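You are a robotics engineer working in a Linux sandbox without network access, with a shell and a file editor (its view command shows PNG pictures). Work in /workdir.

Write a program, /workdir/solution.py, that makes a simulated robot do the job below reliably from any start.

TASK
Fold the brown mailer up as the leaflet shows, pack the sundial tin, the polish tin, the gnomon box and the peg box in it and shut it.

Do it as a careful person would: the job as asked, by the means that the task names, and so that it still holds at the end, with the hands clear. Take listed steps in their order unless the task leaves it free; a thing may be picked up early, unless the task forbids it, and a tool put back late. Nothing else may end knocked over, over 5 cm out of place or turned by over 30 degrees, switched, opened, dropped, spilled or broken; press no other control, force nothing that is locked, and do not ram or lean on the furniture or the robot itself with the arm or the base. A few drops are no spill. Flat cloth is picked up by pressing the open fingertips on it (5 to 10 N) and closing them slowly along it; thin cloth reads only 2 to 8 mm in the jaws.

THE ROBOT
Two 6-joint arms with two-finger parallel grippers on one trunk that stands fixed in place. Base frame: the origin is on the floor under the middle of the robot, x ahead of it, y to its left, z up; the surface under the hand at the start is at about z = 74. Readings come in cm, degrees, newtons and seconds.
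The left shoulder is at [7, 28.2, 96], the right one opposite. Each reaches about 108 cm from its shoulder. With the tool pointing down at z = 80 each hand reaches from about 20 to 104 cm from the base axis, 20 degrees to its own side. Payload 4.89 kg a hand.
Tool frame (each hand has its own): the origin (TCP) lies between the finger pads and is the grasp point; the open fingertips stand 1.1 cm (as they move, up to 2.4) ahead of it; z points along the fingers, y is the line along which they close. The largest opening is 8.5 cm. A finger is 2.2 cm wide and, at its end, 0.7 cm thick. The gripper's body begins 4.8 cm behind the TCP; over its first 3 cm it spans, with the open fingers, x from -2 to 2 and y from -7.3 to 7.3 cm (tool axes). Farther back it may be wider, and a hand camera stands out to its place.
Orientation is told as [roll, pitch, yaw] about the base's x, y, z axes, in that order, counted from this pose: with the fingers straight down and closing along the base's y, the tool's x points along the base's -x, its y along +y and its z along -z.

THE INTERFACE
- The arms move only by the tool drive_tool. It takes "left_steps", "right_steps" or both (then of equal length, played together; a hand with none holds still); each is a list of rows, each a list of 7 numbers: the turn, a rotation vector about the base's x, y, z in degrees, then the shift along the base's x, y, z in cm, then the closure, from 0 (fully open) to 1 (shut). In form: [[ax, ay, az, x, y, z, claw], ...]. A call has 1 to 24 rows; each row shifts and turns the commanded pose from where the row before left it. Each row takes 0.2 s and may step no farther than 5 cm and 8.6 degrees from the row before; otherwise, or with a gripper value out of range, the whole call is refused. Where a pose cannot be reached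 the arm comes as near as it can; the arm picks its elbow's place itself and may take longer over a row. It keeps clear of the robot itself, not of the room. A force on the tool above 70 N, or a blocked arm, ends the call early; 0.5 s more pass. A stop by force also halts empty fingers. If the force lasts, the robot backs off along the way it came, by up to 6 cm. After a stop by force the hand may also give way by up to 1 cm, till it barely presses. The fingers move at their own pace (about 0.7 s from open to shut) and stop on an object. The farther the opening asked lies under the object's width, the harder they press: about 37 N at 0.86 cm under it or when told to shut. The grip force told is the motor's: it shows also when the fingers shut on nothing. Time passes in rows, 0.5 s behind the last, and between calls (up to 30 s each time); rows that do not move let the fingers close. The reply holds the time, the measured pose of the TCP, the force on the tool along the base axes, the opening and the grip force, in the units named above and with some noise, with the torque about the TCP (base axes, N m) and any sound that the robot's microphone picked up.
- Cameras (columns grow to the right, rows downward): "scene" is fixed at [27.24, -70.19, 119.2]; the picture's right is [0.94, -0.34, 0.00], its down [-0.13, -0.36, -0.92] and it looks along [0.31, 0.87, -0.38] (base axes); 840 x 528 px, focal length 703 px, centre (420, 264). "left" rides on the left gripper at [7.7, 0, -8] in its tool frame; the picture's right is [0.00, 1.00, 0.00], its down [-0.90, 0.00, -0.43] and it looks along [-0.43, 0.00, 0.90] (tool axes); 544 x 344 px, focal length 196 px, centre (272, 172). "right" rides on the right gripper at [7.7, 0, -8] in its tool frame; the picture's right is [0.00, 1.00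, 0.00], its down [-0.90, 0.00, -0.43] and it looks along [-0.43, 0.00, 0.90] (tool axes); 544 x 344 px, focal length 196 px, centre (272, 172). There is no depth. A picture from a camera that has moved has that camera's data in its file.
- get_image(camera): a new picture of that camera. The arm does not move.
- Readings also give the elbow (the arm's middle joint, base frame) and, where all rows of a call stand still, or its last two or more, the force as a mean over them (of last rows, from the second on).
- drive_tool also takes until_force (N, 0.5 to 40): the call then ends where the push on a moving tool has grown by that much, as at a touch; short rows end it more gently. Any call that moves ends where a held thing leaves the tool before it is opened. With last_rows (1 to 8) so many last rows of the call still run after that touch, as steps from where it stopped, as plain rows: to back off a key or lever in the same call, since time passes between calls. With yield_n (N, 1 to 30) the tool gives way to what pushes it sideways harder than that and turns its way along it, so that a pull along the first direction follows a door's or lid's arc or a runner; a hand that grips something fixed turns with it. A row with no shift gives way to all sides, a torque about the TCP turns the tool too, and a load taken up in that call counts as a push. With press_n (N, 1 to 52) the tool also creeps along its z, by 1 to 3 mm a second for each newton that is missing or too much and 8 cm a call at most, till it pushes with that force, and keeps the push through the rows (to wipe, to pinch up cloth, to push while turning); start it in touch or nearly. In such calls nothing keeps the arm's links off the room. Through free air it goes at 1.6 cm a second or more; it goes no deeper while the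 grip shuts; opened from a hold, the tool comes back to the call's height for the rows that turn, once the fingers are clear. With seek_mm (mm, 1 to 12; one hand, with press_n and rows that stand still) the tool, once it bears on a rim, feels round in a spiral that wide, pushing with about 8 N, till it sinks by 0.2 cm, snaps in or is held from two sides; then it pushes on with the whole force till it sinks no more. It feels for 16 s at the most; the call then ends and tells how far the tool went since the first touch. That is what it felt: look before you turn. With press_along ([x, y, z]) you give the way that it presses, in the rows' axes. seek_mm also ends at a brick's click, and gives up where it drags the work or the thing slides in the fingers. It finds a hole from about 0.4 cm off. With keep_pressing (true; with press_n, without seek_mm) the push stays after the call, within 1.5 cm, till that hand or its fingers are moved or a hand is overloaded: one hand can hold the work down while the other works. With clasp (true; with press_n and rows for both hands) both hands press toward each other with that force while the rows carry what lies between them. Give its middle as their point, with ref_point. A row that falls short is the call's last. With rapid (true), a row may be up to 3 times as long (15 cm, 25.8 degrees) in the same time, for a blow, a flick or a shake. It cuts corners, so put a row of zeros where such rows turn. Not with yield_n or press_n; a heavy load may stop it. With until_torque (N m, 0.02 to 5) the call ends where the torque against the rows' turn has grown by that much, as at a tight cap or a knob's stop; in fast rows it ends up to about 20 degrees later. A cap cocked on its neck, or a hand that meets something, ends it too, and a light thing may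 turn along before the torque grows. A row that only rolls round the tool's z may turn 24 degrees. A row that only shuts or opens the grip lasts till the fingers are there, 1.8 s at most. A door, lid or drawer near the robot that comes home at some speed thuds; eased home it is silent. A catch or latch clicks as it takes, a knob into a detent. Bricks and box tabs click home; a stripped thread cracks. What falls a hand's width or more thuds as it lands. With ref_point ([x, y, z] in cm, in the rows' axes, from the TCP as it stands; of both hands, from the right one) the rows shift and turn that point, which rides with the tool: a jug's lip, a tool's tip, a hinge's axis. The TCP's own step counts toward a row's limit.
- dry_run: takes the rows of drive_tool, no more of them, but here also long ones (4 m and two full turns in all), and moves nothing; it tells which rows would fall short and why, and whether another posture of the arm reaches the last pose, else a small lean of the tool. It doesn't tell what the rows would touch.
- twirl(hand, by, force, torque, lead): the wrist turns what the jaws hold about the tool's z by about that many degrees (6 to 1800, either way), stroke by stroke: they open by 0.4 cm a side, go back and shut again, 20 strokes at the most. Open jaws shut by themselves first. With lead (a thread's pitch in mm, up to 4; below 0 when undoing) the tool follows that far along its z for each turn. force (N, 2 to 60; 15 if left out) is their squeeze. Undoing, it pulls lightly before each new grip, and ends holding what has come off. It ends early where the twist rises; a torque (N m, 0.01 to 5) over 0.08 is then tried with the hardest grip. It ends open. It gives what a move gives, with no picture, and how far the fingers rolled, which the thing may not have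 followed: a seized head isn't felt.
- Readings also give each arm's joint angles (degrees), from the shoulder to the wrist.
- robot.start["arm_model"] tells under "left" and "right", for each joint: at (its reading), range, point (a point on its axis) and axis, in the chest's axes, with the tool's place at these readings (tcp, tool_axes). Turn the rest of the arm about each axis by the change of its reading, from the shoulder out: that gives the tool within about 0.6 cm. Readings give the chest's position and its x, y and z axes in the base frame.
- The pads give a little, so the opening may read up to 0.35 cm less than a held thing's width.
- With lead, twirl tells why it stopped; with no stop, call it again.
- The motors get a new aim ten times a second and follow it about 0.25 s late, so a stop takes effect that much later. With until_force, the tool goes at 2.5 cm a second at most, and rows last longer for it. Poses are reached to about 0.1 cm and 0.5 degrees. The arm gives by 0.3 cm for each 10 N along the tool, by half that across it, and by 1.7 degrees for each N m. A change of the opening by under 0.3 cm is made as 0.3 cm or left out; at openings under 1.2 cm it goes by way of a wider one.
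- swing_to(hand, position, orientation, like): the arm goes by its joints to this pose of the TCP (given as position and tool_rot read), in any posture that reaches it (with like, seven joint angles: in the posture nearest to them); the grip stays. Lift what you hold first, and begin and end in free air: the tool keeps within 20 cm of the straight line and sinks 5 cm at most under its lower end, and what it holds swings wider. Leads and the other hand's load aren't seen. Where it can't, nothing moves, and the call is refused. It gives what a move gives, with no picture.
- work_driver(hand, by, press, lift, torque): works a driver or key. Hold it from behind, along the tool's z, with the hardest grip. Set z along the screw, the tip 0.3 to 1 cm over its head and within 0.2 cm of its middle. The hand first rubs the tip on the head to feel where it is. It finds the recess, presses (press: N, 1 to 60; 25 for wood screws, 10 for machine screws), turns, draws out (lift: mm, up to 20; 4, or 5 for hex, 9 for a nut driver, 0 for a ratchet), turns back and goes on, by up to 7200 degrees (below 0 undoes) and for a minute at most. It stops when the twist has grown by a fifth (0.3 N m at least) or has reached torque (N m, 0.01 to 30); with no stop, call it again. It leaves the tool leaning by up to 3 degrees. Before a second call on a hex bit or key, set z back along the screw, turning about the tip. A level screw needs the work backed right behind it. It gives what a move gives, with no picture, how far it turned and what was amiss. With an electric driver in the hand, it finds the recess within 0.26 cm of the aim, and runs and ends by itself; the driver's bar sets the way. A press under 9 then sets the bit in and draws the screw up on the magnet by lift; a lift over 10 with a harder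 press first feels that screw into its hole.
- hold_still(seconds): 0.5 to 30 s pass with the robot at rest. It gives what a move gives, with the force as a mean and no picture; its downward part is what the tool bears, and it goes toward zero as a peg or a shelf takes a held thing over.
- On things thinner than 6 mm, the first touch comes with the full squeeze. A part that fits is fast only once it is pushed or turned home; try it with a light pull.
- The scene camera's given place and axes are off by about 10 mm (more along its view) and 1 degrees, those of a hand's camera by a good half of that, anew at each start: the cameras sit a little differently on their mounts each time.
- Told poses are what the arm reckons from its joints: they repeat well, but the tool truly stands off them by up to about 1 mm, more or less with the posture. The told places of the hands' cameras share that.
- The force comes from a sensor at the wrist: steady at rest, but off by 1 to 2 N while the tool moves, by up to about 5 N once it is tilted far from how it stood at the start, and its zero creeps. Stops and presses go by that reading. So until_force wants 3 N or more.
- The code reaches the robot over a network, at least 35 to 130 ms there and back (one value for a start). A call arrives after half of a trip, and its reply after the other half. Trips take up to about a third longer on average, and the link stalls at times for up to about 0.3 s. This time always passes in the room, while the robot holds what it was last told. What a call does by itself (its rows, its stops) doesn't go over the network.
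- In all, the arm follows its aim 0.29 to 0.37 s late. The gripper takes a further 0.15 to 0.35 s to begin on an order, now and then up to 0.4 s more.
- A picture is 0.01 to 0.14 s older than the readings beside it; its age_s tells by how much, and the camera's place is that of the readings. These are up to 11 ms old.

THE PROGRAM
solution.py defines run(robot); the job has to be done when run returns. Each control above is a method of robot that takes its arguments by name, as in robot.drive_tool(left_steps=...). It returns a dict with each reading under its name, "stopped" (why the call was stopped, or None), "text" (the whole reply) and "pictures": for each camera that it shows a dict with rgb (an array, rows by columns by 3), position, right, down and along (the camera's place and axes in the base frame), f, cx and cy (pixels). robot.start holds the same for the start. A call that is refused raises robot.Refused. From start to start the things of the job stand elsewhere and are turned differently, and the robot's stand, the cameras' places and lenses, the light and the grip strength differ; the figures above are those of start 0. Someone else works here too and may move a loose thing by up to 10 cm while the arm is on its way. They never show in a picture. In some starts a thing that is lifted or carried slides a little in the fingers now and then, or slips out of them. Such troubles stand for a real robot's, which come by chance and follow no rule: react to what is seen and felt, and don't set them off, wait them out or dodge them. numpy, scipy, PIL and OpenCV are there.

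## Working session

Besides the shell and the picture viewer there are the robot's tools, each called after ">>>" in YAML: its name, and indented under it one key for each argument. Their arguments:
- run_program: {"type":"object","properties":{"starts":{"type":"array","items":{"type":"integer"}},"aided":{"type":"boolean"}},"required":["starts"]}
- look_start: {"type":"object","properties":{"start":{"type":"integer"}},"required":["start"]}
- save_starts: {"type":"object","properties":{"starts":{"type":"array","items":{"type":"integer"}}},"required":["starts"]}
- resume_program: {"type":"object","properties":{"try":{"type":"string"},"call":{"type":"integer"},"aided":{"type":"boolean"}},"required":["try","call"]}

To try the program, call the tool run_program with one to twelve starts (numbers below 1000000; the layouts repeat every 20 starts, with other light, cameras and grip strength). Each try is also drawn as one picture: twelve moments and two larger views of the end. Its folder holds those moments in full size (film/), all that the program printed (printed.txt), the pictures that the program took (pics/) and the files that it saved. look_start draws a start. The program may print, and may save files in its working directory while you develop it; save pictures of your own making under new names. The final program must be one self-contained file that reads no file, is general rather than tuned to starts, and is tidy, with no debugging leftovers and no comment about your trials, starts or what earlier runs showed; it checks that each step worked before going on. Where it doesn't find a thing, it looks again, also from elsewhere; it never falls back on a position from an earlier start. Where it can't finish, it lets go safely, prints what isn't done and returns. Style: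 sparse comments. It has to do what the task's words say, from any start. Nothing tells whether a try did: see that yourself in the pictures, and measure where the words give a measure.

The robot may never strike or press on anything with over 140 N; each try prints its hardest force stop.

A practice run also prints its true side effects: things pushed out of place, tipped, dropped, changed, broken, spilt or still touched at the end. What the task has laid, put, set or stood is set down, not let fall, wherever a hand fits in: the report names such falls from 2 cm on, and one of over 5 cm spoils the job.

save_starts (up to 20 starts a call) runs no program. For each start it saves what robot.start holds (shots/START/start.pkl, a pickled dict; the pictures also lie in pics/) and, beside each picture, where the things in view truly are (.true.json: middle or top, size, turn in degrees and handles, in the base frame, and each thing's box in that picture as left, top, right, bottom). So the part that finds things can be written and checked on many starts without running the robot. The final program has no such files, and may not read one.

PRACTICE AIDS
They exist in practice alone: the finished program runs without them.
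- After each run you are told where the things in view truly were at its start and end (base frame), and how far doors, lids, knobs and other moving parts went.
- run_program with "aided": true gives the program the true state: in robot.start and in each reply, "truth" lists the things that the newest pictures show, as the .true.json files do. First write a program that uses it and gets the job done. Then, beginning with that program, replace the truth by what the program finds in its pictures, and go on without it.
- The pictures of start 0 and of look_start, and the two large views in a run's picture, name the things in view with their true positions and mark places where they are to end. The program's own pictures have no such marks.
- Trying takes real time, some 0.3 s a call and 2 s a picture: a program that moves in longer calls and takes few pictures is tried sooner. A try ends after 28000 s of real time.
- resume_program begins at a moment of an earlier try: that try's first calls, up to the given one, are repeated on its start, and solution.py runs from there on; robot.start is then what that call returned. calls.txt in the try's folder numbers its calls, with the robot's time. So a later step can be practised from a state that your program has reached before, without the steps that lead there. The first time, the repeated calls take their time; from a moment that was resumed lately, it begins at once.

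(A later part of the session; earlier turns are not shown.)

```bash
cd /workdir && cat src/f_fold.py
```

```text
FINGERTIPS = np.array([(x, k * y, z) for x in (-1.1, 1.1) for k in (-1, 1) for y, z in ((0.45, 0), (1.25, -0.7))])
SIDEWAYS_STIFFNESS = 22
WALL_PARTS = ("outer", "strip", "inner", "front ear", "back ear")


class Bench:
    """Moves that the steps share, told in the mailer's frame."""

    def __init__(self, robot):
        self.arms = Arms(robot)
        self.eyes = Eyes(self.arms)

    @property
    def state(self):
        return self.eyes.state

    @property
    def axes(self):
        return turn(self.state["yaw"] * EZ)

    def at(self, point, z, x, gap, dx=0.0, dy=0.0):
        return tip_pose(to_base(self.state, point), self.axes @ frame(z, x), gap, dx, dy)

    def approach(self, ways):
        """Go through the poses, feeling for anything in the way on the last stretch."""
        self.arms.move({hand: way[:-1] for hand, way in ways.items()}, 3)
        before = {hand: self.arms.force(hand) for hand in ways}
        touched = self.arms.move({hand: way[-1] for hand, way in ways.items()}, 0.5, until_force=7)
        if touched or any(np.linalg.norm(self.arms.force(hand) - before[hand]) > 5 for hand in ways):
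            raise Blocked("something is in the way")
        for hand in ways:
            self.arms.settle(hand)

    def hold(self, hand, point, lean, press, out=None, gap=4, dx=1.1):
        """Hold the mailer down with the fingertips, the hand leaning out of the other one's way."""
        out = SIDE[hand] * EX if out is None else out
        c, s = cs(lean)
        touch = self.at(point, -s * out - c * EZ, out, gap, dx)
        self.approach({hand: [shifted(touch, (10 - point[2]) * EZ), shifted(touch, 0.6 * EZ)]})
        self.arms.go(hand, shifted(touch, -press * EZ), 0.2)
        if self.arms.lag(hand)[2] < 0.25:
            raise Trouble("the holding hand met nothing")

    def hold_and_confirm(self, hand, *how, **options):
        self.hold(hand, *how, **options)
        self.eyes.confirm(OTHER[hand])

    def back_off(self):
        """Draw both hands out the way they point, and up over the mailer."""
        for nearer in (0, 3, 6):
            ways = {}
            for hand in HANDS:
                pose = self.arms.goal[hand] = self.arms.aim[hand]
                lack = max(self.state["z"] + 25 - pose.p[2], 0)
                out = -min(lack, 8) * pose.R[:, 2] - nearer * EX * (pose.p[0] > 60)
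                ways[hand] = [shifted(pose, part * out) for part in (0.1, 0.2, 0.3, 0.5, 0.75, 1)]
                ways[hand].append(shifted(pose, out * (1, 1, 0) + lack * EZ))
            with suppress(Blocked):
                self.arms.move(ways)
                return


class Flap:
    """Works a flap from outside with the pad of one finger, in polar terms about the crease."""

    def __init__(self, bench, hand, hinge, out, length, camera_side):
        self.bench, self.arms, self.hand = bench, bench.arms, hand
        self.hinge, self.out, self.length, self.camera_side = vec(*hinge), out, length, camera_side
        self.tilt = 6
        self.held = self.arms.goal[OTHER[hand]]

    def at(self, r, angle, off=-CARD / 2, gap=4):
        c, s = cs(self.tilt)
        z = -s * self.out - c * EZ
        outer = np.sign(frame(z, self.camera_side)[:, 1] @ self.out)
        c, s = cs(angle)
        point = self.hinge + r * (c * self.out + s * EZ) + off * (c * EZ - s * self.out)
        return self.bench.at(point, z, self.camera_side, gap, dy=outer * gap / 2)

    def go(self, way, step=3.5, pushes=()):
        """Move the finger, while the holding hand leans against the given pushes."""
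        braces = [shifted(self.held, self.bench.axes @ self.out * push / SIDEWAYS_STIFFNESS) for push in pushes]
        self.arms.move({self.hand: way, **({OTHER[self.hand]: braces} if braces else {})}, step)

    def find_table(self):
        outside = self.length + 0.7
        self.bench.approach({self.hand: [self.at(outside, 0, 10), self.at(outside, 0, 0.5)]})
        free = self.arms.lag(self.hand)[2]
        self.go(self.at(outside, 0, -0.3 - self.hinge[2]), 0.1)
        self.hinge[2] += np.clip(self.arms.lag(self.hand)[2] - free - 0.3, -0.25, 0.25)

    def engage(self, push, off, brace=True):
        """Come down beside the flap and push on its edge."""
        def felt():
            return self.arms.force(self.hand) @ self.bench.axes @ self.out

        self.go(self.at(self.length + 0.6, 0, 0.4))
        self.go(self.at(self.length + 0.6, 0, off), 0.12)
        wanted, r = felt() + push, self.length - push / 25
        for _ in range(6):
            self.go(self.at(r, 0, off), 0.15, [push] * brace)
            if felt() > wanted - 1.5:
                break
            r -= min(0.3, (wanted - felt()) / SIDEWAYS_STIFFNESS)
        return r

    def stand_up(self, push, low):
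        """Bend the flap by its edge till it stays off the table, then get under it and raise it."""
        self.find_table()
        r = self.engage(push, -0.22)
        self.go([self.at(r - angle / 150, angle) for angle in range(5, 31, 5)])
        self.go([self.at(r, 22), self.at(self.length - 0.2, 18), self.at(self.length + 0.6, 16)], 0.4, [push, 0])
        r = self.engage(11, -0.22)
        angles = range(5, 91, 5)
        self.go([self.at(r, angle) for angle in angles], pushes=np.interp(angles, [35, 65], [9, 0]))
        self.go(self.at(low, 90), 0.5)


class Folder(Bench):
    """The folds of the leaflet."""

    def __init__(self, robot):
        super().__init__(robot)
        self.locked = set()

    def pinched_card(self, hand):
        return 0.12 < self.arms.measured(hand).gap < 0.7

    def raise_back(self, attempt):
        """The back wall has no free edge, so it is pulled up by the tuck flap."""
        self.hold_and_confirm("left", (-2, 17.5, CARD), 30, 1.6)
        flap = Flap(self, "right", (3, HALF_DEPTH + WALL + LID, CARD / 2), EY, TUCK, EX)
        flap.stand_up(11 + 3 * attempt, 2.5)
        flap.tilt = 0
        grip = flap.at(2.5, 90, 0, 0)
        flap.go([flap.at(2.5, 90, gap=gap) for gap in (3, 2, 1)] + [grip] * 5)
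        if not self.pinched_card("right"):
            flap.go([grip._replace(gap=4)] * 3)
            raise Trouble("the tuck flap did not come up")

        def pulled(angle):
            c, s = cs(angle)
            return shifted(grip, self.axes @ ((WALL + LID + 0.15) * vec(0, c, s) - (WALL + LID) * EY))

        self.arms.rise("left", 9)
        self.hold("left", (0, -4.5, CARD), 38, 1.1, out=-EY, gap=5)
        flap.go([pulled(angle) for angle in [*range(4, 101, 4), *range(102, 129, 2)]])
        self.arms.wait(15)
        flap.go([pulled(angle) for angle in range(122, 69, -4)])
        flap.go([pulled(70)._replace(gap=4)] * 3)
        self.arms.rise("right", 7)

    def raise_front(self, attempt):
        self.hold_and_confirm("left", (-4, 2.9, CARD), 30, 1.6)
        flap = Flap(self, "right", (3, -HALF_DEPTH, CARD / 2), -EY, WALL, EX)
        flap.stand_up(18 + 2 * attempt, 4.3)
        flap.go([flap.at(4.3, angle) for angle in range(95, 131, 5)])
        self.arms.wait(15)
        flap.go([flap.at(np.interp(angle, [60, 90], [6, 4.3]), angle) for angle in range(120, 50, -5)])

    def hold_floor(self, hand):
        self.hold_and_confirm(hand, (3 * SIDE[hand], 0, CARD), 20, 1.3)

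    def sweep_in(self, hand, hinge, stand, reach, angles, pointing, dwell):
        """Bend an ear or a wing inward with shut fingers; its wall stands at the angle stand."""
        k = SIDE[hand]
        c, s = cs(stand)
        up, inward = vec(0, np.sign(hinge[1]) * c, s), vec(0, -np.sign(hinge[1]) * s, c)

        def pose(angle, out=0):
            z = pointing(angle)
            c, s = cs(angle)
            push = c * inward - s * k * EX
            tips = FINGERTIPS @ frame(z, k * EX).T
            point = hinge + reach[0] * up + reach[1] * (c * k * EX + s * inward) - push * (CARD / 2 + max(tips @ push))
            point += up * max(0, 1.6 - point[2]) / up[2]
            return self.at(point + out * vec(k, 0, 0.7), z, k * EX, 0)

        first, peak, last = angles
        self.approach({hand: [pose(90, 10), pose(first, 6), pose(first)]})
        self.arms.go(hand, [pose(angle) for angle in np.linspace(first, peak, 13)], 0.7)
        self.arms.wait(dwell)
        self.arms.go(hand, [pose(angle) for angle in np.linspace(peak, last, 7)], 0.8)
        self.arms.go(hand, pose(last, 8), 3)

    def fold_ears(self, hand, attempt):
        k = SIDE[hand]
        self.hold_floor(OTHER[hand])
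        for wall, j in (("front", -1), ("back", 1)):
            def pointing(angle):
                return -0.55 * k, np.interp(angle, [-20, 30], [0, 0.25]) * (j > 0), -0.83

            hinge = vec(k * EAR_X, j * HALF_DEPTH, CARD / 2)
            self.sweep_in(hand, hinge, self.state[wall], (2.6, 3.8), (-32, 140, 65), pointing, 4 + 8 * attempt)

    def raise_side(self, hand, attempt):
        k = SIDE[hand]
        self.hold_floor(OTHER[hand])
        flap = Flap(self, hand, (15.5 * k, 0, 0), k * EX, 6.0, -EY)
        flap.find_table()
        r = flap.engage(9 + 2 * attempt, -0.22, brace=False)
        flap.go([flap.at(np.interp(angle, [15, 40], [r, r + 0.1]), angle) for angle in range(6, 43, 4)])
        flap.go([flap.at(r + 0.1, 36), flap.at(r + 0.3, 28), flap.at(6.6, 22)], 0.3)
        flap.tilt = 18
        r = flap.engage(6, -0.02, brace=False) + 15.5 - HALF_WIDTH
        flap.hinge[0] = k * HALF_WIDTH
        flap.go([flap.at(np.interp(angle, [0, 15, 45, 85], [r, r - 0.23, r - 0.58, 8.8]), angle, 0)
                 for angle in range(3, 94, 3)])
        self.arms.wait(8)
        flap.go([flap.at(np.interp(angle, [43, 47, 85], [13, 11.5, 8.8]), angle, 0) for angle in range(87, 42, -4)], 0.6)

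    def on_ears(self, hand, angle, dz, out=0.6):
        """Fingertips on the top edges of two ears whose walls stand at that angle."""
        k = SIDE[hand]
        c, s = cs(angle)
        y, z = HALF_DEPTH + 4.8 * c - 4.4 * s, CARD / 2 + 4.8 * s + 4.4 * c
        return self.at((k * (EAR_X + out), 0, z + dz), (-0.26 * k, 0, -0.97), k * EX, 2 * (y - 0.3))

    def close_on_ears(self, hand, start, depth):
        pose = partial(self.on_ears, hand)
        self.arms.go(hand, pose(start, -0.3), 0.15)
        angles = np.arange(90, start, -3)[::-1].repeat(3)
        self.arms.go(hand, [pose(angle, -0.3, max(0, 0.6 - 0.06 * row)) for row, angle in enumerate(angles)])
        self.arms.go(hand, pose(90, -depth, 0), 0.15)

    def draw_ears_together(self, hand):
        """Press on two ears and close the fingers, which brings the front and back walls upright."""
        start = np.clip((self.state["front"] + self.state["back"]) / 2, 62, 84)
        self.approach({hand: [self.on_ears(hand, start, 7), self.on_ears(hand, start, 0.8)]})
        self.close_on_ears(hand, start, 0.6)
        if self.arms.lag(hand)[2] < 0.2:
            raise Trouble("the fingers missed the ears")

    def press_wall(self, hand):
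        self.hold(hand, (9.1 * SIDE[hand], 0, RIM), 0, 1.1, dx=0)

    def straddle(self, hand, inner, outer, z):
        """Fingertips at that height on both sides of a side wall."""
        return self.at((SIDE[hand] * (inner + outer) / 2, -1, z), -EZ, -EY, outer - inner)

    def roll_over(self, hand):
        """Stand the outer wall up and roll the inner wall over the ears."""
        straddle, go = partial(self.straddle, hand), partial(self.arms.go, hand)

        def under(angle, dx=0, dz=0):
            c, s = cs(angle)
            inner = HALF_WIDTH + 12 * c + 1.4 + dx
            return straddle(inner, inner + 5.5, 12 * s - 1.7 + dz)

        def over(angle):
            c, s = cs(angle)
            outer = np.interp(angle, [20, 50], [10, 9.55])
            return straddle(8.64 - 3.3 * c - 0.15 * s, outer, 5.97 - 3.3 * s + 0.15 * c)

        if self.state[hand + " strip"] + self.state[hand + " inner"] < 60:
            self.approach({hand: [under(30, 1, 11), under(30, 1)]})
            go([under(angle) for angle in range(33, 91, 3)])
            go([straddle(9, 14.5, 8.5), straddle(5.6, 11.1, 6.9)], 0.5)
        else:
            self.approach({hand: [straddle(6.3, 14.8, 11), straddle(6.3, 14.8, 3.8)]})
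            go([straddle(1.3, 9.8, 3.8), straddle(1.3, 9.8, 5.4)], 0.4)
            go([straddle(inner, 10, 5.4) for inner in np.linspace(2, 5.4, 8)])
        go(straddle(5.4, 10.9, 5.2), 0.3)
        for angle in (20, 35, 50, 62):
            go([over(angle)] * 2, 0.3)

    def close_wall(self, hand):
        """Pinch the wall shut at its foot, where its tabs have to ride over the floor."""
        straddle, go = partial(self.straddle, hand), partial(self.arms.go, hand)
        go([straddle(6, 9.6, 2.8)] * 3 + [straddle(6, 9.6, 1.2)], 0.3)
        go([straddle(inner, 9.5, 1.1) for inner in (7, 7.5, 8, 8.5, 8.5) for _ in range(4)])
        go([straddle(7.2, 10.6, 1.1)] * 5 + [straddle(7.2, 10.6, 3.1)], 0.4)
        go([straddle(7.9, 9.6, 3.1)] * 4)

    def seat_tabs(self, hand):
        """Grip the wall near its top, which brings the tabs over their slots, and push it down."""
        straddle, go = partial(self.straddle, hand), partial(self.arms.go, hand)
        go([straddle(9, 9, 3.1)] * 6)
        go([straddle(9, 9, 1.6), straddle(9, 9, 2.7)], 0.2)
        go([straddle(7, 10.5, 2.7)] * 4)

    def lock_side(self, hand, attempt):
        """The tabs go home only while the front and back walls are upright to within a few degrees."""
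        other, wanted = OTHER[hand], 2 * len(self.locked) + 2
        if self.locked:
            self.press_wall(other)
            self.eyes.confirm(hand)
        else:
            self.draw_ears_together(other)
        if self.state[hand + " outer"] > 80:
            self.approach({hand: [self.straddle(hand, 6, 11, z) for z in (9, 3.1)]})
        else:
            self.roll_over(hand)
        for depth in (None, 0.3, 0.5):
            self.close_wall(hand)
            if depth and not self.locked:
                self.arms.go(other, [self.on_ears(other, 90, 0.8), self.on_ears(other, 82, 0.3)], 0.2)
                self.close_on_ears(other, 82, depth)
            self.seat_tabs(hand)
            if self.arms.clicks >= wanted:
                break
        self.arms.rise(hand, 6)
        self.press_wall(hand)
        if self.arms.clicks < wanted:
            raise Trouble("the tabs did not click in")
        self.locked.add(hand)
        self.eyes.fix({"front": 89.5, "back": 89})
        self.eyes.fix({f"{hand} {part}": 90 for part in WALL_PARTS})

    def fold_wing(self, hand, attempt):
        k = SIDE[hand]

        def pointing(angle):
            return -0.77 * k, np.interp(angle, [70, 150], [0, 0.4]), -0.64

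        self.hold_rim(OTHER[hand])
        stand = self.state["back"] + self.state["lid"]
        self.sweep_in(hand, vec(k * WING_X, 5.95, 5.95), stand, (3.8, 3.4), (-22, 163, 70), pointing, 2 + 8 * attempt)

    def hold_rim(self, hand):
        self.hold_and_confirm(hand, (9.47 * SIDE[hand], -1.5, RIM), 20, 1.15, dx=-0.5)

    @staticmethod
    def on_tuck(opening, bend, along, x):
        """A point along the tuck flap, the flap's direction and its outward normal."""
        c, s = cs(opening)
        c2, s2 = cs(opening - bend)
        return vec(x, 5.95 - LID * c - along * c2, 5.96 + LID * s + along * s2), vec(0, -c2, s2), vec(0, s2, c2)

    def fold_tuck(self, attempt):
        def pose(opening, bend, along, gap):
            point, direction, _ = self.on_tuck(opening, bend, along, 2.5)
            return self.at(point, -direction, EX, gap)

        self.hold_rim("left")
        self.approach({"right": [pose(92, 2, 9, 6), pose(92, 2, 1.6, 6)]})
        self.arms.go("right", [pose(92, 2, 1.6, gap) for gap in (5, 4, 3, 2, 1, 0, 0, 0, 0)])
        self.arms.go("right", [pose(92 + bend / 10, bend, 1.6, 0) for bend in range(8, 93, 6)])
        self.arms.wait(2 + 8 * attempt)
        self.arms.go("right", [pose(92 + (bend - 50) / 5, bend, 1.6, 0) for bend in range(86, 49, -6)])
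        self.arms.go("right", [pose(92, 50, 1.6, 2.5)] * 4 + [pose(92, 50, 7, 2.5)], 1.5)

    def shut_lid(self, attempt):
        """One finger lowers the lid while the other steers the tuck flap in behind the front wall."""
        def on_lid(opening, back, off=0.0):
            point, _, normal = self.on_tuck(opening, 0, -back, 1)
            return point + normal * (CARD / 2 + off)

        def rear_finger(point, lean, gap):
            c, s = cs(lean)
            return self.at(point, (0, -s, -c), EX, gap, dy=-gap / 2)

        def both_fingers(opening, bend, along=2.8, off=0.0):
            rear = on_lid(opening, 4)
            point, _, normal = self.on_tuck(opening, bend, along, 1)
            span = point + normal * (CARD / 2 + off) - rear
            return rear_finger(rear, np.degrees(np.arctan2(span[2], -span[1])), np.linalg.norm(span))

        def go(way, step=3.5):
            self.arms.go("right", way, step)

        self.hold_rim("left")
        start, peak = np.clip(90 - self.state["lid"], 40, 90), 122 + 4 * attempt
        self.approach({"right": [shifted(rear_finger(on_lid(start, 2, 1.5), 0, 8.4), up * EZ) for up in (9, 0)]})
        go([rear_finger(on_lid(opening, 2), np.interp(opening, [35, 60], [15, 0]), 8.4)
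            for opening in np.arange(37, start, 3)[::-1]], 0.6)
        go([both_fingers(35, 40, 3.2, 0.5)] * 2, 0.5)
        go([both_fingers(35, bend) for bend in range(50, peak + 1, 4) for _ in range(2)])
        go([both_fingers(opening, peak - max(0, 23 - opening)) for opening in range(34, 16, -1)])
        go([rear_finger(on_lid(17, 4), lean, gap) for lean, gap in ((-22, 4.4), (-20, 4.9), (-14, 5.5), (-8, 6), (-2, 7), (3, 8))])
        go([rear_finger(on_lid(opening, 2.5), 3, 8) for opening in (10, 4, -1 - attempt)], 0.2)
        self.arms.wait(10)
```

```bash
cd /workdir && cat src/g_job.py dev/wrap.py
```

```text
CARRY = 2.6
OVER_RIM = RIM + 1.5
FACING = -90


def tray_lean(y):
    """How far a hand in the tray leans forward to stay clear of the lid."""
    return np.interp(y, [-2.2, 2.6], [4, 20])


def half_extent(item, yaw):
    return abs(item_corners(item) @ turn(yaw * EZ).T).max(0)[:2]


def tray_place(item, yaw):
    half = half_extent(item, yaw)
    return np.clip((item.x, item.y), vec(-7.7, -4.3) + half, vec(7.7, 5.3) - half)


def leaning(heading, lean):
    """Tool axes with the camera toward the heading, leaning the same way."""
    side = vec(*cs(heading), 0)
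    c, s = cs(lean)
    return frame(-s * side - c * EZ, side)


def work_zone(state):
    """The table that the mailer and the fingers need while it is folded."""
    boxes = ((23, -14, 24), (11, -18.5, 35), (29, -3, 3))
    return map_mask(to_base(state, [(-x, low, 0), (x, low, 0), (x, high, 0), (-x, high, 0)]) for x, low, high in boxes)


class Job(Folder):
    """Makes room, turns the blank to the robot, folds it, packs it and shuts it."""

    def __init__(self, robot):
        super().__init__(robot)
        self.load = self.place = None
        self.trail, self.packed = [], []

    def stand_aside(self, hand):
        self.arms.go(hand, shifted(self.eyes.homes()[hand], -14 * SIDE[hand] * EY))

    def grip_heading(self, item):
        spot = self.eyes.spots[item]
        if not is_round(item):
            return 180 + wrap(spot.yaw, 180)

        def room(heading):
            fingers = [spot.p[:2] + k * (item.width / 2 + 1.6) * vec(*cs(heading + 90)) for k in (-1, 1)]
            return min([2.5] + [np.linalg.norm(finger - there.p[:2]) - item_radius(other)
                                for other, there in self.eyes.spots.items() if other != item for finger in fingers])

        return max((180, 150, 210, 120, 240, 90), key=room)

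    def gripping(self, hand, item):
        return self.arms.reply[hand + "_grip_force"] > 4 and abs(self.arms.measured(hand).gap - item.width) < 0.5

    def lay_flat(self, hand, item, spot):
        """Tip an item that stands on its edge over, toward the mailer and the middle of the table."""
        R = leaning(180 + wrap(spot.yaw, 180), 0)
        way = R[:, 1] * np.sign(R[:, 1] @ (to_base(self.state, PIVOT) - spot.p))

        def pose(along, up):
            return tip_pose(spot.p + along * way + (item.width - 1.1 + up) * EZ, R, 0)

        self.approach({hand: [pose(-3.2, 6)] * 4 + [pose(-3.2, 0)]})
        self.arms.go(hand, pose(1.5, 0), 0.3)

    def pick(self, item):
        """Take the item off the table with the nearer hand; returns the hand."""
        hand = "left" if self.eyes.spots[item].p[1] > self.place[1] else "right"
        self.stand_aside(OTHER[hand])

        def pose(height, gap):
            R = leaning(self.grip_heading(item), tray_lean(item.set_y))
            return tip_pose(self.eyes.spots[item].p + height * EZ, R, item.width)._replace(gap=min(gap, OPEN))

        self.arms.go(hand, pose(24, OPEN))
        for aside in (0, 3, -3):
            before = self.eyes.spots[item]
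            view = self.eyes.views_from({hand: shifted(pose(9, OPEN), aside * EY)})
            spot = self.eyes.sighting(item, view, before.p[2] - self.state["z"])
            self.eyes.spots[item] = spot or before
            if spot and np.linalg.norm(spot.p - before.p) < 1.5:
                break
        else:
            raise Trouble(f"the {item.name} is not where it was")
        if spot.on_edge:
            self.lay_flat(hand, item, spot)
            raise Trouble(f"the {item.name} stood on its edge")
        self.approach({hand: [pose(4, item.width + 2.2)] * 2 + [pose(0.75, item.width + 2.2)]})
        self.arms.go(hand, [pose(0.75, item.width + extra) for extra in (1.6, 1, 0.5, -0.4, -0.4, -0.4, -0.4)])
        if not self.gripping(hand, item):
            self.arms.go(hand, [pose(0.75, item.width + 2.2)] * 3)
            raise Trouble(f"the fingers missed the {item.name}")
        self.load, self.trail = (hand, item), [pose(0.75 + CARRY, item.width - 0.4)]
        self.arms.go(hand, self.trail, 0.5)
        return hand

    def carry(self, hand, item, way):
        for pose in way:
            self.arms.go(hand, pose, 1.5)
            if not self.gripping(hand, item):
                raise Trouble(f"the {item.name} slipped out")
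            self.trail.append(pose)

    def held_pose(self, hand, item, foot, R):
        return tip_pose(foot + 0.75 * EZ, R, item.width)._replace(gap=self.arms.goal[hand].gap)

    def set_down(self, hand, item, foot):
        """Lower the held item, and let go once it stands."""
        goal = self.held_pose(hand, item, foot, self.arms.goal[hand].R)
        if not self.arms.go(hand, shifted(goal, 1.2 * EZ), 0.3, until_force=4):
            self.arms.go(hand, shifted(goal, -0.5 * EZ), 0.12, until_force=4)
        if not self.gripping(hand, item):
            raise Trouble(f"the {item.name} slipped out")
        if self.arms.goal[hand].p[2] > goal.p[2] + 2.3:
            raise Blocked("something is in the way")
        self.arms.go(hand, [self.arms.goal[hand]._replace(gap=item.width + 0.8)] * 4)
        self.load = None
        self.eyes.spots[item] = Spot(foot, np.degrees(np.arctan2(goal.R[1, 0], goal.R[0, 0])))

    def let_go(self):
        """Put a held item back, open fingers that pinch the card, and draw both hands away."""
        if self.load and self.gripping(*self.load):
            hand, item = self.load
            with suppress(Trouble):
                self.carry(hand, item, self.trail[::-1])
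                self.set_down(hand, item, self.eyes.spots[item].p)
        for hand in HANDS:
            gap = self.arms.measured(hand).gap
            if 0.12 < gap < 2.5 and self.arms.reply[hand + "_grip_force"] > 4:
                with suppress(Blocked):
                    self.arms.go(hand, [self.arms.aim[hand]._replace(gap=gap + 2)] * 3)
        self.back_off()

    def put_aside(self, item, zone):
        spots = self.eyes.spots
        others = [distance_from(spot.p) < item_radius(other) + 2 for other, spot in spots.items() if other != item]
        behind = abs(MAP_Y - self.place[1]) < 20
        foot = self.eyes.table.parking(item, spots[item], np.any([zone, behind] + others, 0))
        try:
            hand = self.pick(item)
            R = leaning(180, tray_lean(item.set_y))
            self.carry(hand, item, [self.held_pose(hand, item, foot + CARRY * EZ, R)])
            self.set_down(hand, item, foot)
            self.back_off()
        except Trouble as trouble:
            print(f"Putting the {item.name} aside: {trouble}.")
            self.let_go()
            self.eyes.find_items(ITEMS)

    def clear_away(self, zone):
        """Put aside the items that lie in the zone."""
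        room = distance_to(zone)
        for _ in range(4 * len(ITEMS)):
            crowded = [item for item, spot in self.eyes.spots.items()
                       if room.flat[distance_from(spot.p).argmin()] < item_radius(item) + 0.5]
            if not crowded:
                return
            self.put_aside(crowded[0], zone)
        raise Trouble(f"the {crowded[0].name} is still in the way")

    def slide(self, shift, angle):
        """Press on the flat card with both hands, and shift it and turn it about its pivot."""
        pivot, middle = to_base(self.state, PIVOT), to_base(self.state, (0, 2, CARD))
        touches = {}
        for hand in HANDS:
            out = turn(-angle / 2 * EZ) @ EY * -SIDE[hand]
            touches[hand] = tip_pose(middle + 11.5 * out, leaning(180 - angle / 2, 0), 1.5)
        self.arms.move({hand: shifted(pose, 22 * EZ) for hand, pose in touches.items()})
        self.approach({hand: [shifted(pose, 5 * EZ), shifted(pose, 0.6 * EZ)] for hand, pose in touches.items()})
        self.arms.move({hand: shifted(pose, -0.4 * EZ) for hand, pose in touches.items()}, 0.15)
        self.eyes.confirm(*HANDS)

        def moved(pose, part):
            spin = turn(part * angle * EZ)
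            return Pose(pivot + part * shift + spin @ (pose.p - pivot) - 0.4 * EZ, spin @ pose.R, pose.gap)

        self.eyes.state = slid(self.state, 0.9 * shift, 0.9 * angle)
        self.arms.move({hand: [moved(pose, part / 8) for part in range(1, 9)] for hand, pose in touches.items()}, 0.6)

    def bring_to(self, x, y, then=None, slack=1):
        """Lay the mailer square to the robot with its floor at (x, y), and leave room for it at (then, y) too."""
        self.place = x, y
        goal = {**self.state, "x": x, "y": y, "yaw": FACING}
        for _ in range(12):
            shift, angle = to_base(goal, PIVOT) - to_base(self.state, PIVOT), wrap(FACING - self.state["yaw"])
            if max(abs(shift[0]) / 0.8, abs(shift[1]) / 1.2, abs(angle) / 3) < slack:
                return self.clear_away(work_zone(self.state))
            way = [slid(self.state, part * shift, 0) for part in np.linspace(0, 1, 6)]
            way += [slid(self.state, shift, part * angle) for part in np.linspace(0, 1, 19)]
            swept = distance_to(np.any([footprint(state) for state in way], 0)) < 1.5
            self.clear_away(swept | work_zone(goal) | work_zone({**goal, "x": then or x}))
            try:
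                far = np.linalg.norm(shift) > 3 and abs(angle) > 25
                self.slide(shift, 0 if far else angle / np.ceil(abs(angle) / 62 + 1e-6))
            except Trouble as trouble:
                print(f"Sliding the mailer: {trouble}.")
            self.back_off()
            self.eyes.look()
        raise Trouble("the mailer would not slide into place")

    def place_for_back(self):
        table = self.eyes.table
        y = np.clip(table.right_end + 38, 0 if table.edge < 45 else -4, 5)
        x = max(38.5, table.edge + 7, min(52.5, table.depth_at(y) - 35.5))
        self.bring_to(x, y, max(x, table.edge + 15))

    def place_for_front(self):
        self.bring_to(max(self.place[0], self.eyes.table.edge + 15), self.place[1])

    def keep_in_place(self):
        if all(self.state[side + " outer"] < 10 for side in HANDS):
            self.bring_to(*self.place, slack=4)
        self.clear_away(work_zone(self.state))

    def push_out(self, hand, item, spot, end):
        """Push an item toward a side wall with the back of a finger."""
        def pose(x, z):
            R = self.axes @ leaning(-90, tray_lean(spot.p[1]))
            return tip_pose(to_base(self.state, (x - k * (half_extent(item, spot.yaw)[0] + 1.25), spot.p[1], z)), R, 0)

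        k = np.sign(end[0])
        self.approach({hand: [pose(spot.p[0] - 0.5 * k, z) for z in (20, RIM + 1, 3, 1)]})
        self.arms.go(hand, [pose(end[0], 1), pose(end[0] - 0.5 * k, 1)], 0.2)

    def drag(self, hand, item, start, end):
        """Slide an item over the tray's floor by pressing on its top."""
        def pose(point, z):
            R = self.axes @ leaning(-90, tray_lean(max(start[1], end[1])))
            return tip_pose(to_base(self.state, (*point, z)), R, 1.3, 1.1)

        top = CARD + item.height
        self.approach({hand: [pose(start, 20), pose(start, RIM + 1), pose(start, top + 2.3)]})
        if self.arms.go(hand, pose(start, top + 0.3), 0.25, until_force=4):
            top += (self.arms.goal[hand].p - pose(start, top).p)[2]
        self.arms.go(hand, pose(start, top - 0.3), 0.12)
        self.arms.go(hand, pose(end, top - 0.3), 0.25)
        self.arms.go(hand, pose(end, top + 1), 0.3)

    def within_tray(self, spot):
        return (abs(to_mailer(self.state, spot.p)[:2]) < (HALF_WIDTH, HALF_DEPTH)).all()

    def in_tray(self, hand):
        """The items seen in the tray, each with its place and turn in the mailer's frame."""
        self.eyes.look()
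        self.stand_aside(OTHER[hand])
        found = {}
        for aside in (0, 5, -5):
            views = self.eyes.views_from({hand: self.at((aside, 4, 26), -EZ, -EY, OPEN)})
            for item in ITEMS:
                spot = self.eyes.sighting(item, views, CARD)
                if spot and self.within_tray(spot):
                    found.setdefault(item, Spot(to_mailer(self.state, spot.p)[:2], spot.yaw - self.state["yaw"]))
            if all(item in found for item in self.packed):
                break
        return found

    def arrange(self, hand):
        """Slide the packed items to their places, clear of where the wings and the tuck flap go."""
        for _ in range(4):
            found = self.in_tray(hand)
            self.packed = list(found)
            ways = {item: tray_place(item, spot.yaw) - spot.p for item, spot in found.items()}
            item = max(ways, key=lambda one: np.linalg.norm(ways[one]), default=None)
            if not item or np.linalg.norm(ways[item]) < 0.55:
                return
            spot, way = found[item], ways[item]
            if not is_round(item) and way[0] * np.sign(item.x) > 0.3 and abs(spot.p[0] + way[0]) > 3:
                self.push_out(hand, item, spot, spot.p + way)
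            else:
                self.drag(hand, item, spot.p, spot.p + way)
            self.back_off()

    def put_in(self, item):
        def over(x, y, z):
            R = self.axes @ leaning(-90, tray_lean(item.set_y))
            return self.held_pose(hand, item, to_base(self.state, (x, y, z)), R)

        hand = self.pick(item)
        k, (x, y, _) = SIDE[hand], to_mailer(self.state, self.eyes.spots[item].p)
        self.carry(hand, item, [over(k * max(24, k * x), y, CARRY), over(24 * k, min(y, -2), CARRY)])
        self.eyes.confirm(OTHER[hand])
        self.carry(hand, item, [over(16 * k, -2, CARRY), over(15 * k, -2, OVER_RIM), over(item.set_x, item.set_y, OVER_RIM)])
        self.set_down(hand, item, to_base(self.state, (item.set_x, item.set_y, CARD)))
        self.packed.append(item)
        self.back_off()

    def pack(self):
        for _ in range(4 * len(ITEMS)):
            left = [item for item in ITEMS if item not in self.packed]
            if not left:
                return
            item, hand = left[0], "left" if left[0].x < 0 else "right"
            for action in (partial(self.put_in, item), partial(self.arrange, hand)):
                try:
                    action()
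                except Trouble as trouble:
                    print(f"Packing the {item.name}: {trouble}.")
                    self.let_go()
            if item not in self.packed:
                self.eyes.find_items([item])
                if self.within_tray(self.eyes.spots[item]):
                    self.packed.append(item)
        raise Trouble(f"the {item.name} did not get into the tray")

    def fold(self, action, hoped, slack, *otherwise, prepare=lambda: None, proof=lambda: True):
        """Repeat a fold until its angles are seen to be within slack of those hoped for."""
        for attempt in range(4):
            prepare()
            try:
                action(attempt)
                self.back_off()
            except Trouble as trouble:
                print(f"Folding the {next(iter(hoped))}: {trouble}.")
                self.let_go()
            self.eyes.look(hoped, *otherwise)
            if proof() and all(self.state[name] > angle - slack for name, angle in hoped.items()):
                return
        raise Trouble("the fold did not hold")

    def steps(self):
        def folding(*how, **options):
            return partial(self.fold, *how, **options)

        sides = HANDS[::-1]
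        yield "find the things", self.eyes.survey
        yield "raise the back wall", folding(self.raise_back, {"back": 67, "tuck": 0}, 12, prepare=self.place_for_back)
        yield "raise the front wall", folding(self.raise_front, {"front": 69}, 12, prepare=self.place_for_front)
        for side in sides:
            action, ears = partial(self.fold_ears, side), {side + " front ear": 80, side + " back ear": 80}
            yield f"fold the {side} ears in", folding(action, ears, 20, prepare=self.keep_in_place)
        for side in sides:
            action, wall = partial(self.raise_side, side), {side + " outer": 48, side + " strip": 8, side + " inner": 4}
            yield f"raise the {side} wall", folding(action, wall, 15, prepare=self.keep_in_place)
        for side in sides:
            names = [f"{side} {part}" for part in WALL_PARTS]
            upright, sprung = dict.fromkeys(names + ["front", "back"], 89), dict(zip(names, (50, 57, 57)))
            action, clicked = partial(self.lock_side, side), partial(self.locked.issuperset, [side])
            yield f"lock the {side} wall", folding(action, upright, 15, sprung, proof=clicked)
        yield "pack the tins and the boxes", self.pack
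        for side in HANDS:
            yield f"fold the {side} wing", folding(partial(self.fold_wing, side), {side + " wing": 88}, 12)
        yield "fold the tuck flap", folding(self.fold_tuck, {"tuck": 50}, 20)
        yield "shut the lid", folding(self.shut_lid, {"lid": 90, "tuck": 90}, 6)


def run(robot):
    job = Job(robot)
    steps = list(job.steps())
    for done, (name, step) in enumerate(steps):
        try:
            step()
        except (Trouble, robot.Refused) as trouble:
            print(f"Could not {name}: {trouble}.")
            print("Not done: " + "; ".join(name for name, _ in steps[done:]) + ".")
            job.let_go()
            return
    print("The mailer is folded, packed and shut.")

# ---- development wrapper: logging only ----
import builtins,pickle,base64,zlib,traceback,sys,time
np.set_printoptions(precision=2,suppress=True,linewidth=250)
_T={};_J=[];_V=[];_old={}
def _log(f,*a):
    with open(f,'a') as o: builtins.print(f"{_J[0].arms.reply['time_s']:.0f}" if _J else '',*a,file=o)
def print(*a): _log('log.txt',*a); _log('trace.txt','##',*a)
def _ab(n): return ''.join(w[0] for w in n.split()) if ' ' in n else n
def _nm(n):
    return n[13:].replace(' wall top',' strip').replace(' wall','').replace(' lid wing',' wing').replace(' flap','')
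def _note(o):
    t=o.get('truth')
    if t:
        for x in (t['things'] if isinstance(t,dict) else t): _T[x['name']]=dict(x,t=o.get('time_s',_J[0].arms.reply['time_s'] if _J else 0))
class _Rob:
    def __init__(s,r): s.r=r; s.start=r.start; s.Refused=r.Refused; s.n=0; _note(r.start)
    def get_image(s,**k):
        o=s.r.get_image(**k); s.n+=1; _note(o); j=_J[0]
        pickle.dump((k['camera'],dict(o['pictures'][k['camera']]),{a:b for a,b in j.arms.reply.items() if a not in('truth','pictures')},dict(j.state),dict(j.eyes.tints),dict(_T)),open(f'v{s.n:03d}.pkl','wb'))
        return o
    def hold_still(s,**k):
        o=s.r.hold_still(**k); s.n+=1; _note(o); return o
    def drive_tool(s,**k):
        o=s.r.drive_tool(**k); s.n+=1; _note(o); j=_J[0]; j.arms.reply=o
        f=sys._getframe(1)
        while f.f_code.co_name in('send','move','go','rise'): f=f.f_back
        r=f'c{s.n} {f.f_code.co_name}'
        for h in HANDS:
            if h+'_steps' in k:
                m=j.arms.measured(h); r+=f" |{h[0]}{to_mailer(j.state,m.p+m.R[:,2]*tip_length(m.gap))} F{np.round(j.arms.force(h)@j.axes).astype(int)} g{m.gap}"+(f" G{o[h+'_grip_force']:.0f}" if o[h+'_grip_force']>2 else '')
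        A={_ab(_nm(n)):round(x['now']) for n,x in _T.items() if 'now' in x and abs(x['now']-_old.get(_ab(_nm(n)),0))>1.5}; _old.update(A)
        snd=[l[:110] for l in o['text'].split('\n') if not l.startswith(('left','right','chest','time','stopped'))]
        _log('trace.txt',r,*[f'{a}={b}' for a,b in A.items()],(o['stopped'] or '')[:70],*snd)
        if snd or 'limit' in (o['stopped'] or ''): _log('log.txt',r,(o['stopped'] or '')[:70],*snd)
        return o
def _cmp(s):
    now=_J[0].arms.reply['time_s']; tr={_nm(n):x['now'] for n,x in _T.items() if 'now' in x and x['t']>now-4}; r=f"({s['x']:.1f},{s['y']:.1f},{wrap(s['yaw']):.1f})"
    if 'brown mailer' in _T:
        m=_T['brown mailer']; r+=f" err({s['x']-m['centre'][0]:.2f},{s['y']-m['centre'][1]:.2f},{wrap(s['yaw']-m['yaw']):.1f})"
    last=_old.setdefault('cmp',{}); out=[]
    for n in PANELS:
        if abs(s[n]-last.get(n,0))>2.5 or abs(s[n]-tr.get(n,s[n]))>3: out.append(f"{_ab(n)}{s[n]:.0f}"+(f"/{tr[n]:.0f}" if n in tr else '')); last[n]=s[n]
    return r+' '+' '.join(out)
_fit=fit_outline; _sh=[]
def fit_outline(*a,**k):
    f=_fit(*a,**k); _sh.append(round(float(f.share),2)); return f
def _after(cls,name,fn):
    old=getattr(cls,name)
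    def new(s,*a,**k):
        r=old(s,*a,**k); fn(s,r,*a); return r
    setattr(cls,name,new)
def _looked(s,*a): print(f'  look c{s.arms.robot.n}',_sh,_cmp(s.state)); _sh.clear()
_after(Eyes,'look',_looked)
_after(Eyes,'survey',lambda s,r:(_looked(s),print(f"  z{s.state['z']:.2f} edge {s.table.edge:.1f} right {s.table.right_end:.1f} depth {s.table.depth_at(0):.1f}")))
def _sighted(s,r,item,views,*a):
    t=_T.get(item.name); _log('trace.txt','sight',item.name,len(views),r and (r.p,round(float(r.miss),2)),r and t and ('err',r.p+[0,0,item.height/2]-t['centre'],round(wrap(r.yaw-t['yaw'],180))))
_after(Eyes,'sighting',_sighted)
_after(Job,'set_down',lambda s,r,h,it,foot,*a:print('  set',it.name,foot,_T.get(it.name,{}).get('centre','')))
_after(Job,'in_tray',lambda s,r,h:print('  tray',*[f"{i.name[:3]}{np.round(q.p,1)}e{np.linalg.norm(q.p-to_mailer(s.state,vec(*_T[i.name]['centre']))[:2]) if i.name in _T else 0:.1f}"+('' if is_round(i) else f'y{wrap(q.yaw-90,180):.0f}') for i,q in r.items()]))
_after(Flap,'find_table',lambda s,r:_log('trace.txt','hinge',s.hinge))
def run(robot):
    robot=_Rob(robot); job=Job(robot); _J.append(job); first=0
    if RESUME:
        first,robot.n,d=pickle.loads(zlib.decompress(base64.b64decode(RESUME))); e=job.eyes
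        e.state,e.tints=d['state'],d['tints']; e.spots={i:Spot(*d['spots'][i.name]) for i in ITEMS}; e.table=Table.__new__(Table); e.table.__dict__.update(d['table']); job.locked.update(h for h in HANDS if e.state[h+' outer']>80); job.arms.clicks=2*len(job.locked); job.place=e.state['x'],e.state['y']
        for h in job.locked: e.fix({'front':89.5,'back':89,**{f"{h} {p}":90 for p in ("outer","strip","inner","front ear","back ear")}})
    for i,(name,step) in list(enumerate(job.steps()))[first:LAST]:
        e=job.eyes
        if i: pickle.dump((i,robot.n,dict(state=e.state,tints=e.tints,spots={k.name:tuple(v) for k,v in e.spots.items()},table=e.table.__dict__)),open(f'step{i}.pkl','wb'))
        print(f'STEP {i} c{robot.n}',name)
        try: step()
        except Exception as t:
            print('FAILED',repr(t) if isinstance(t,Trouble) else traceback.format_exc()); return
    print('END',*[(i.name[:3],to_mailer(job.state,vec(*_T[i.name]['centre']))) for i in ITEMS if i.name in _T])
```

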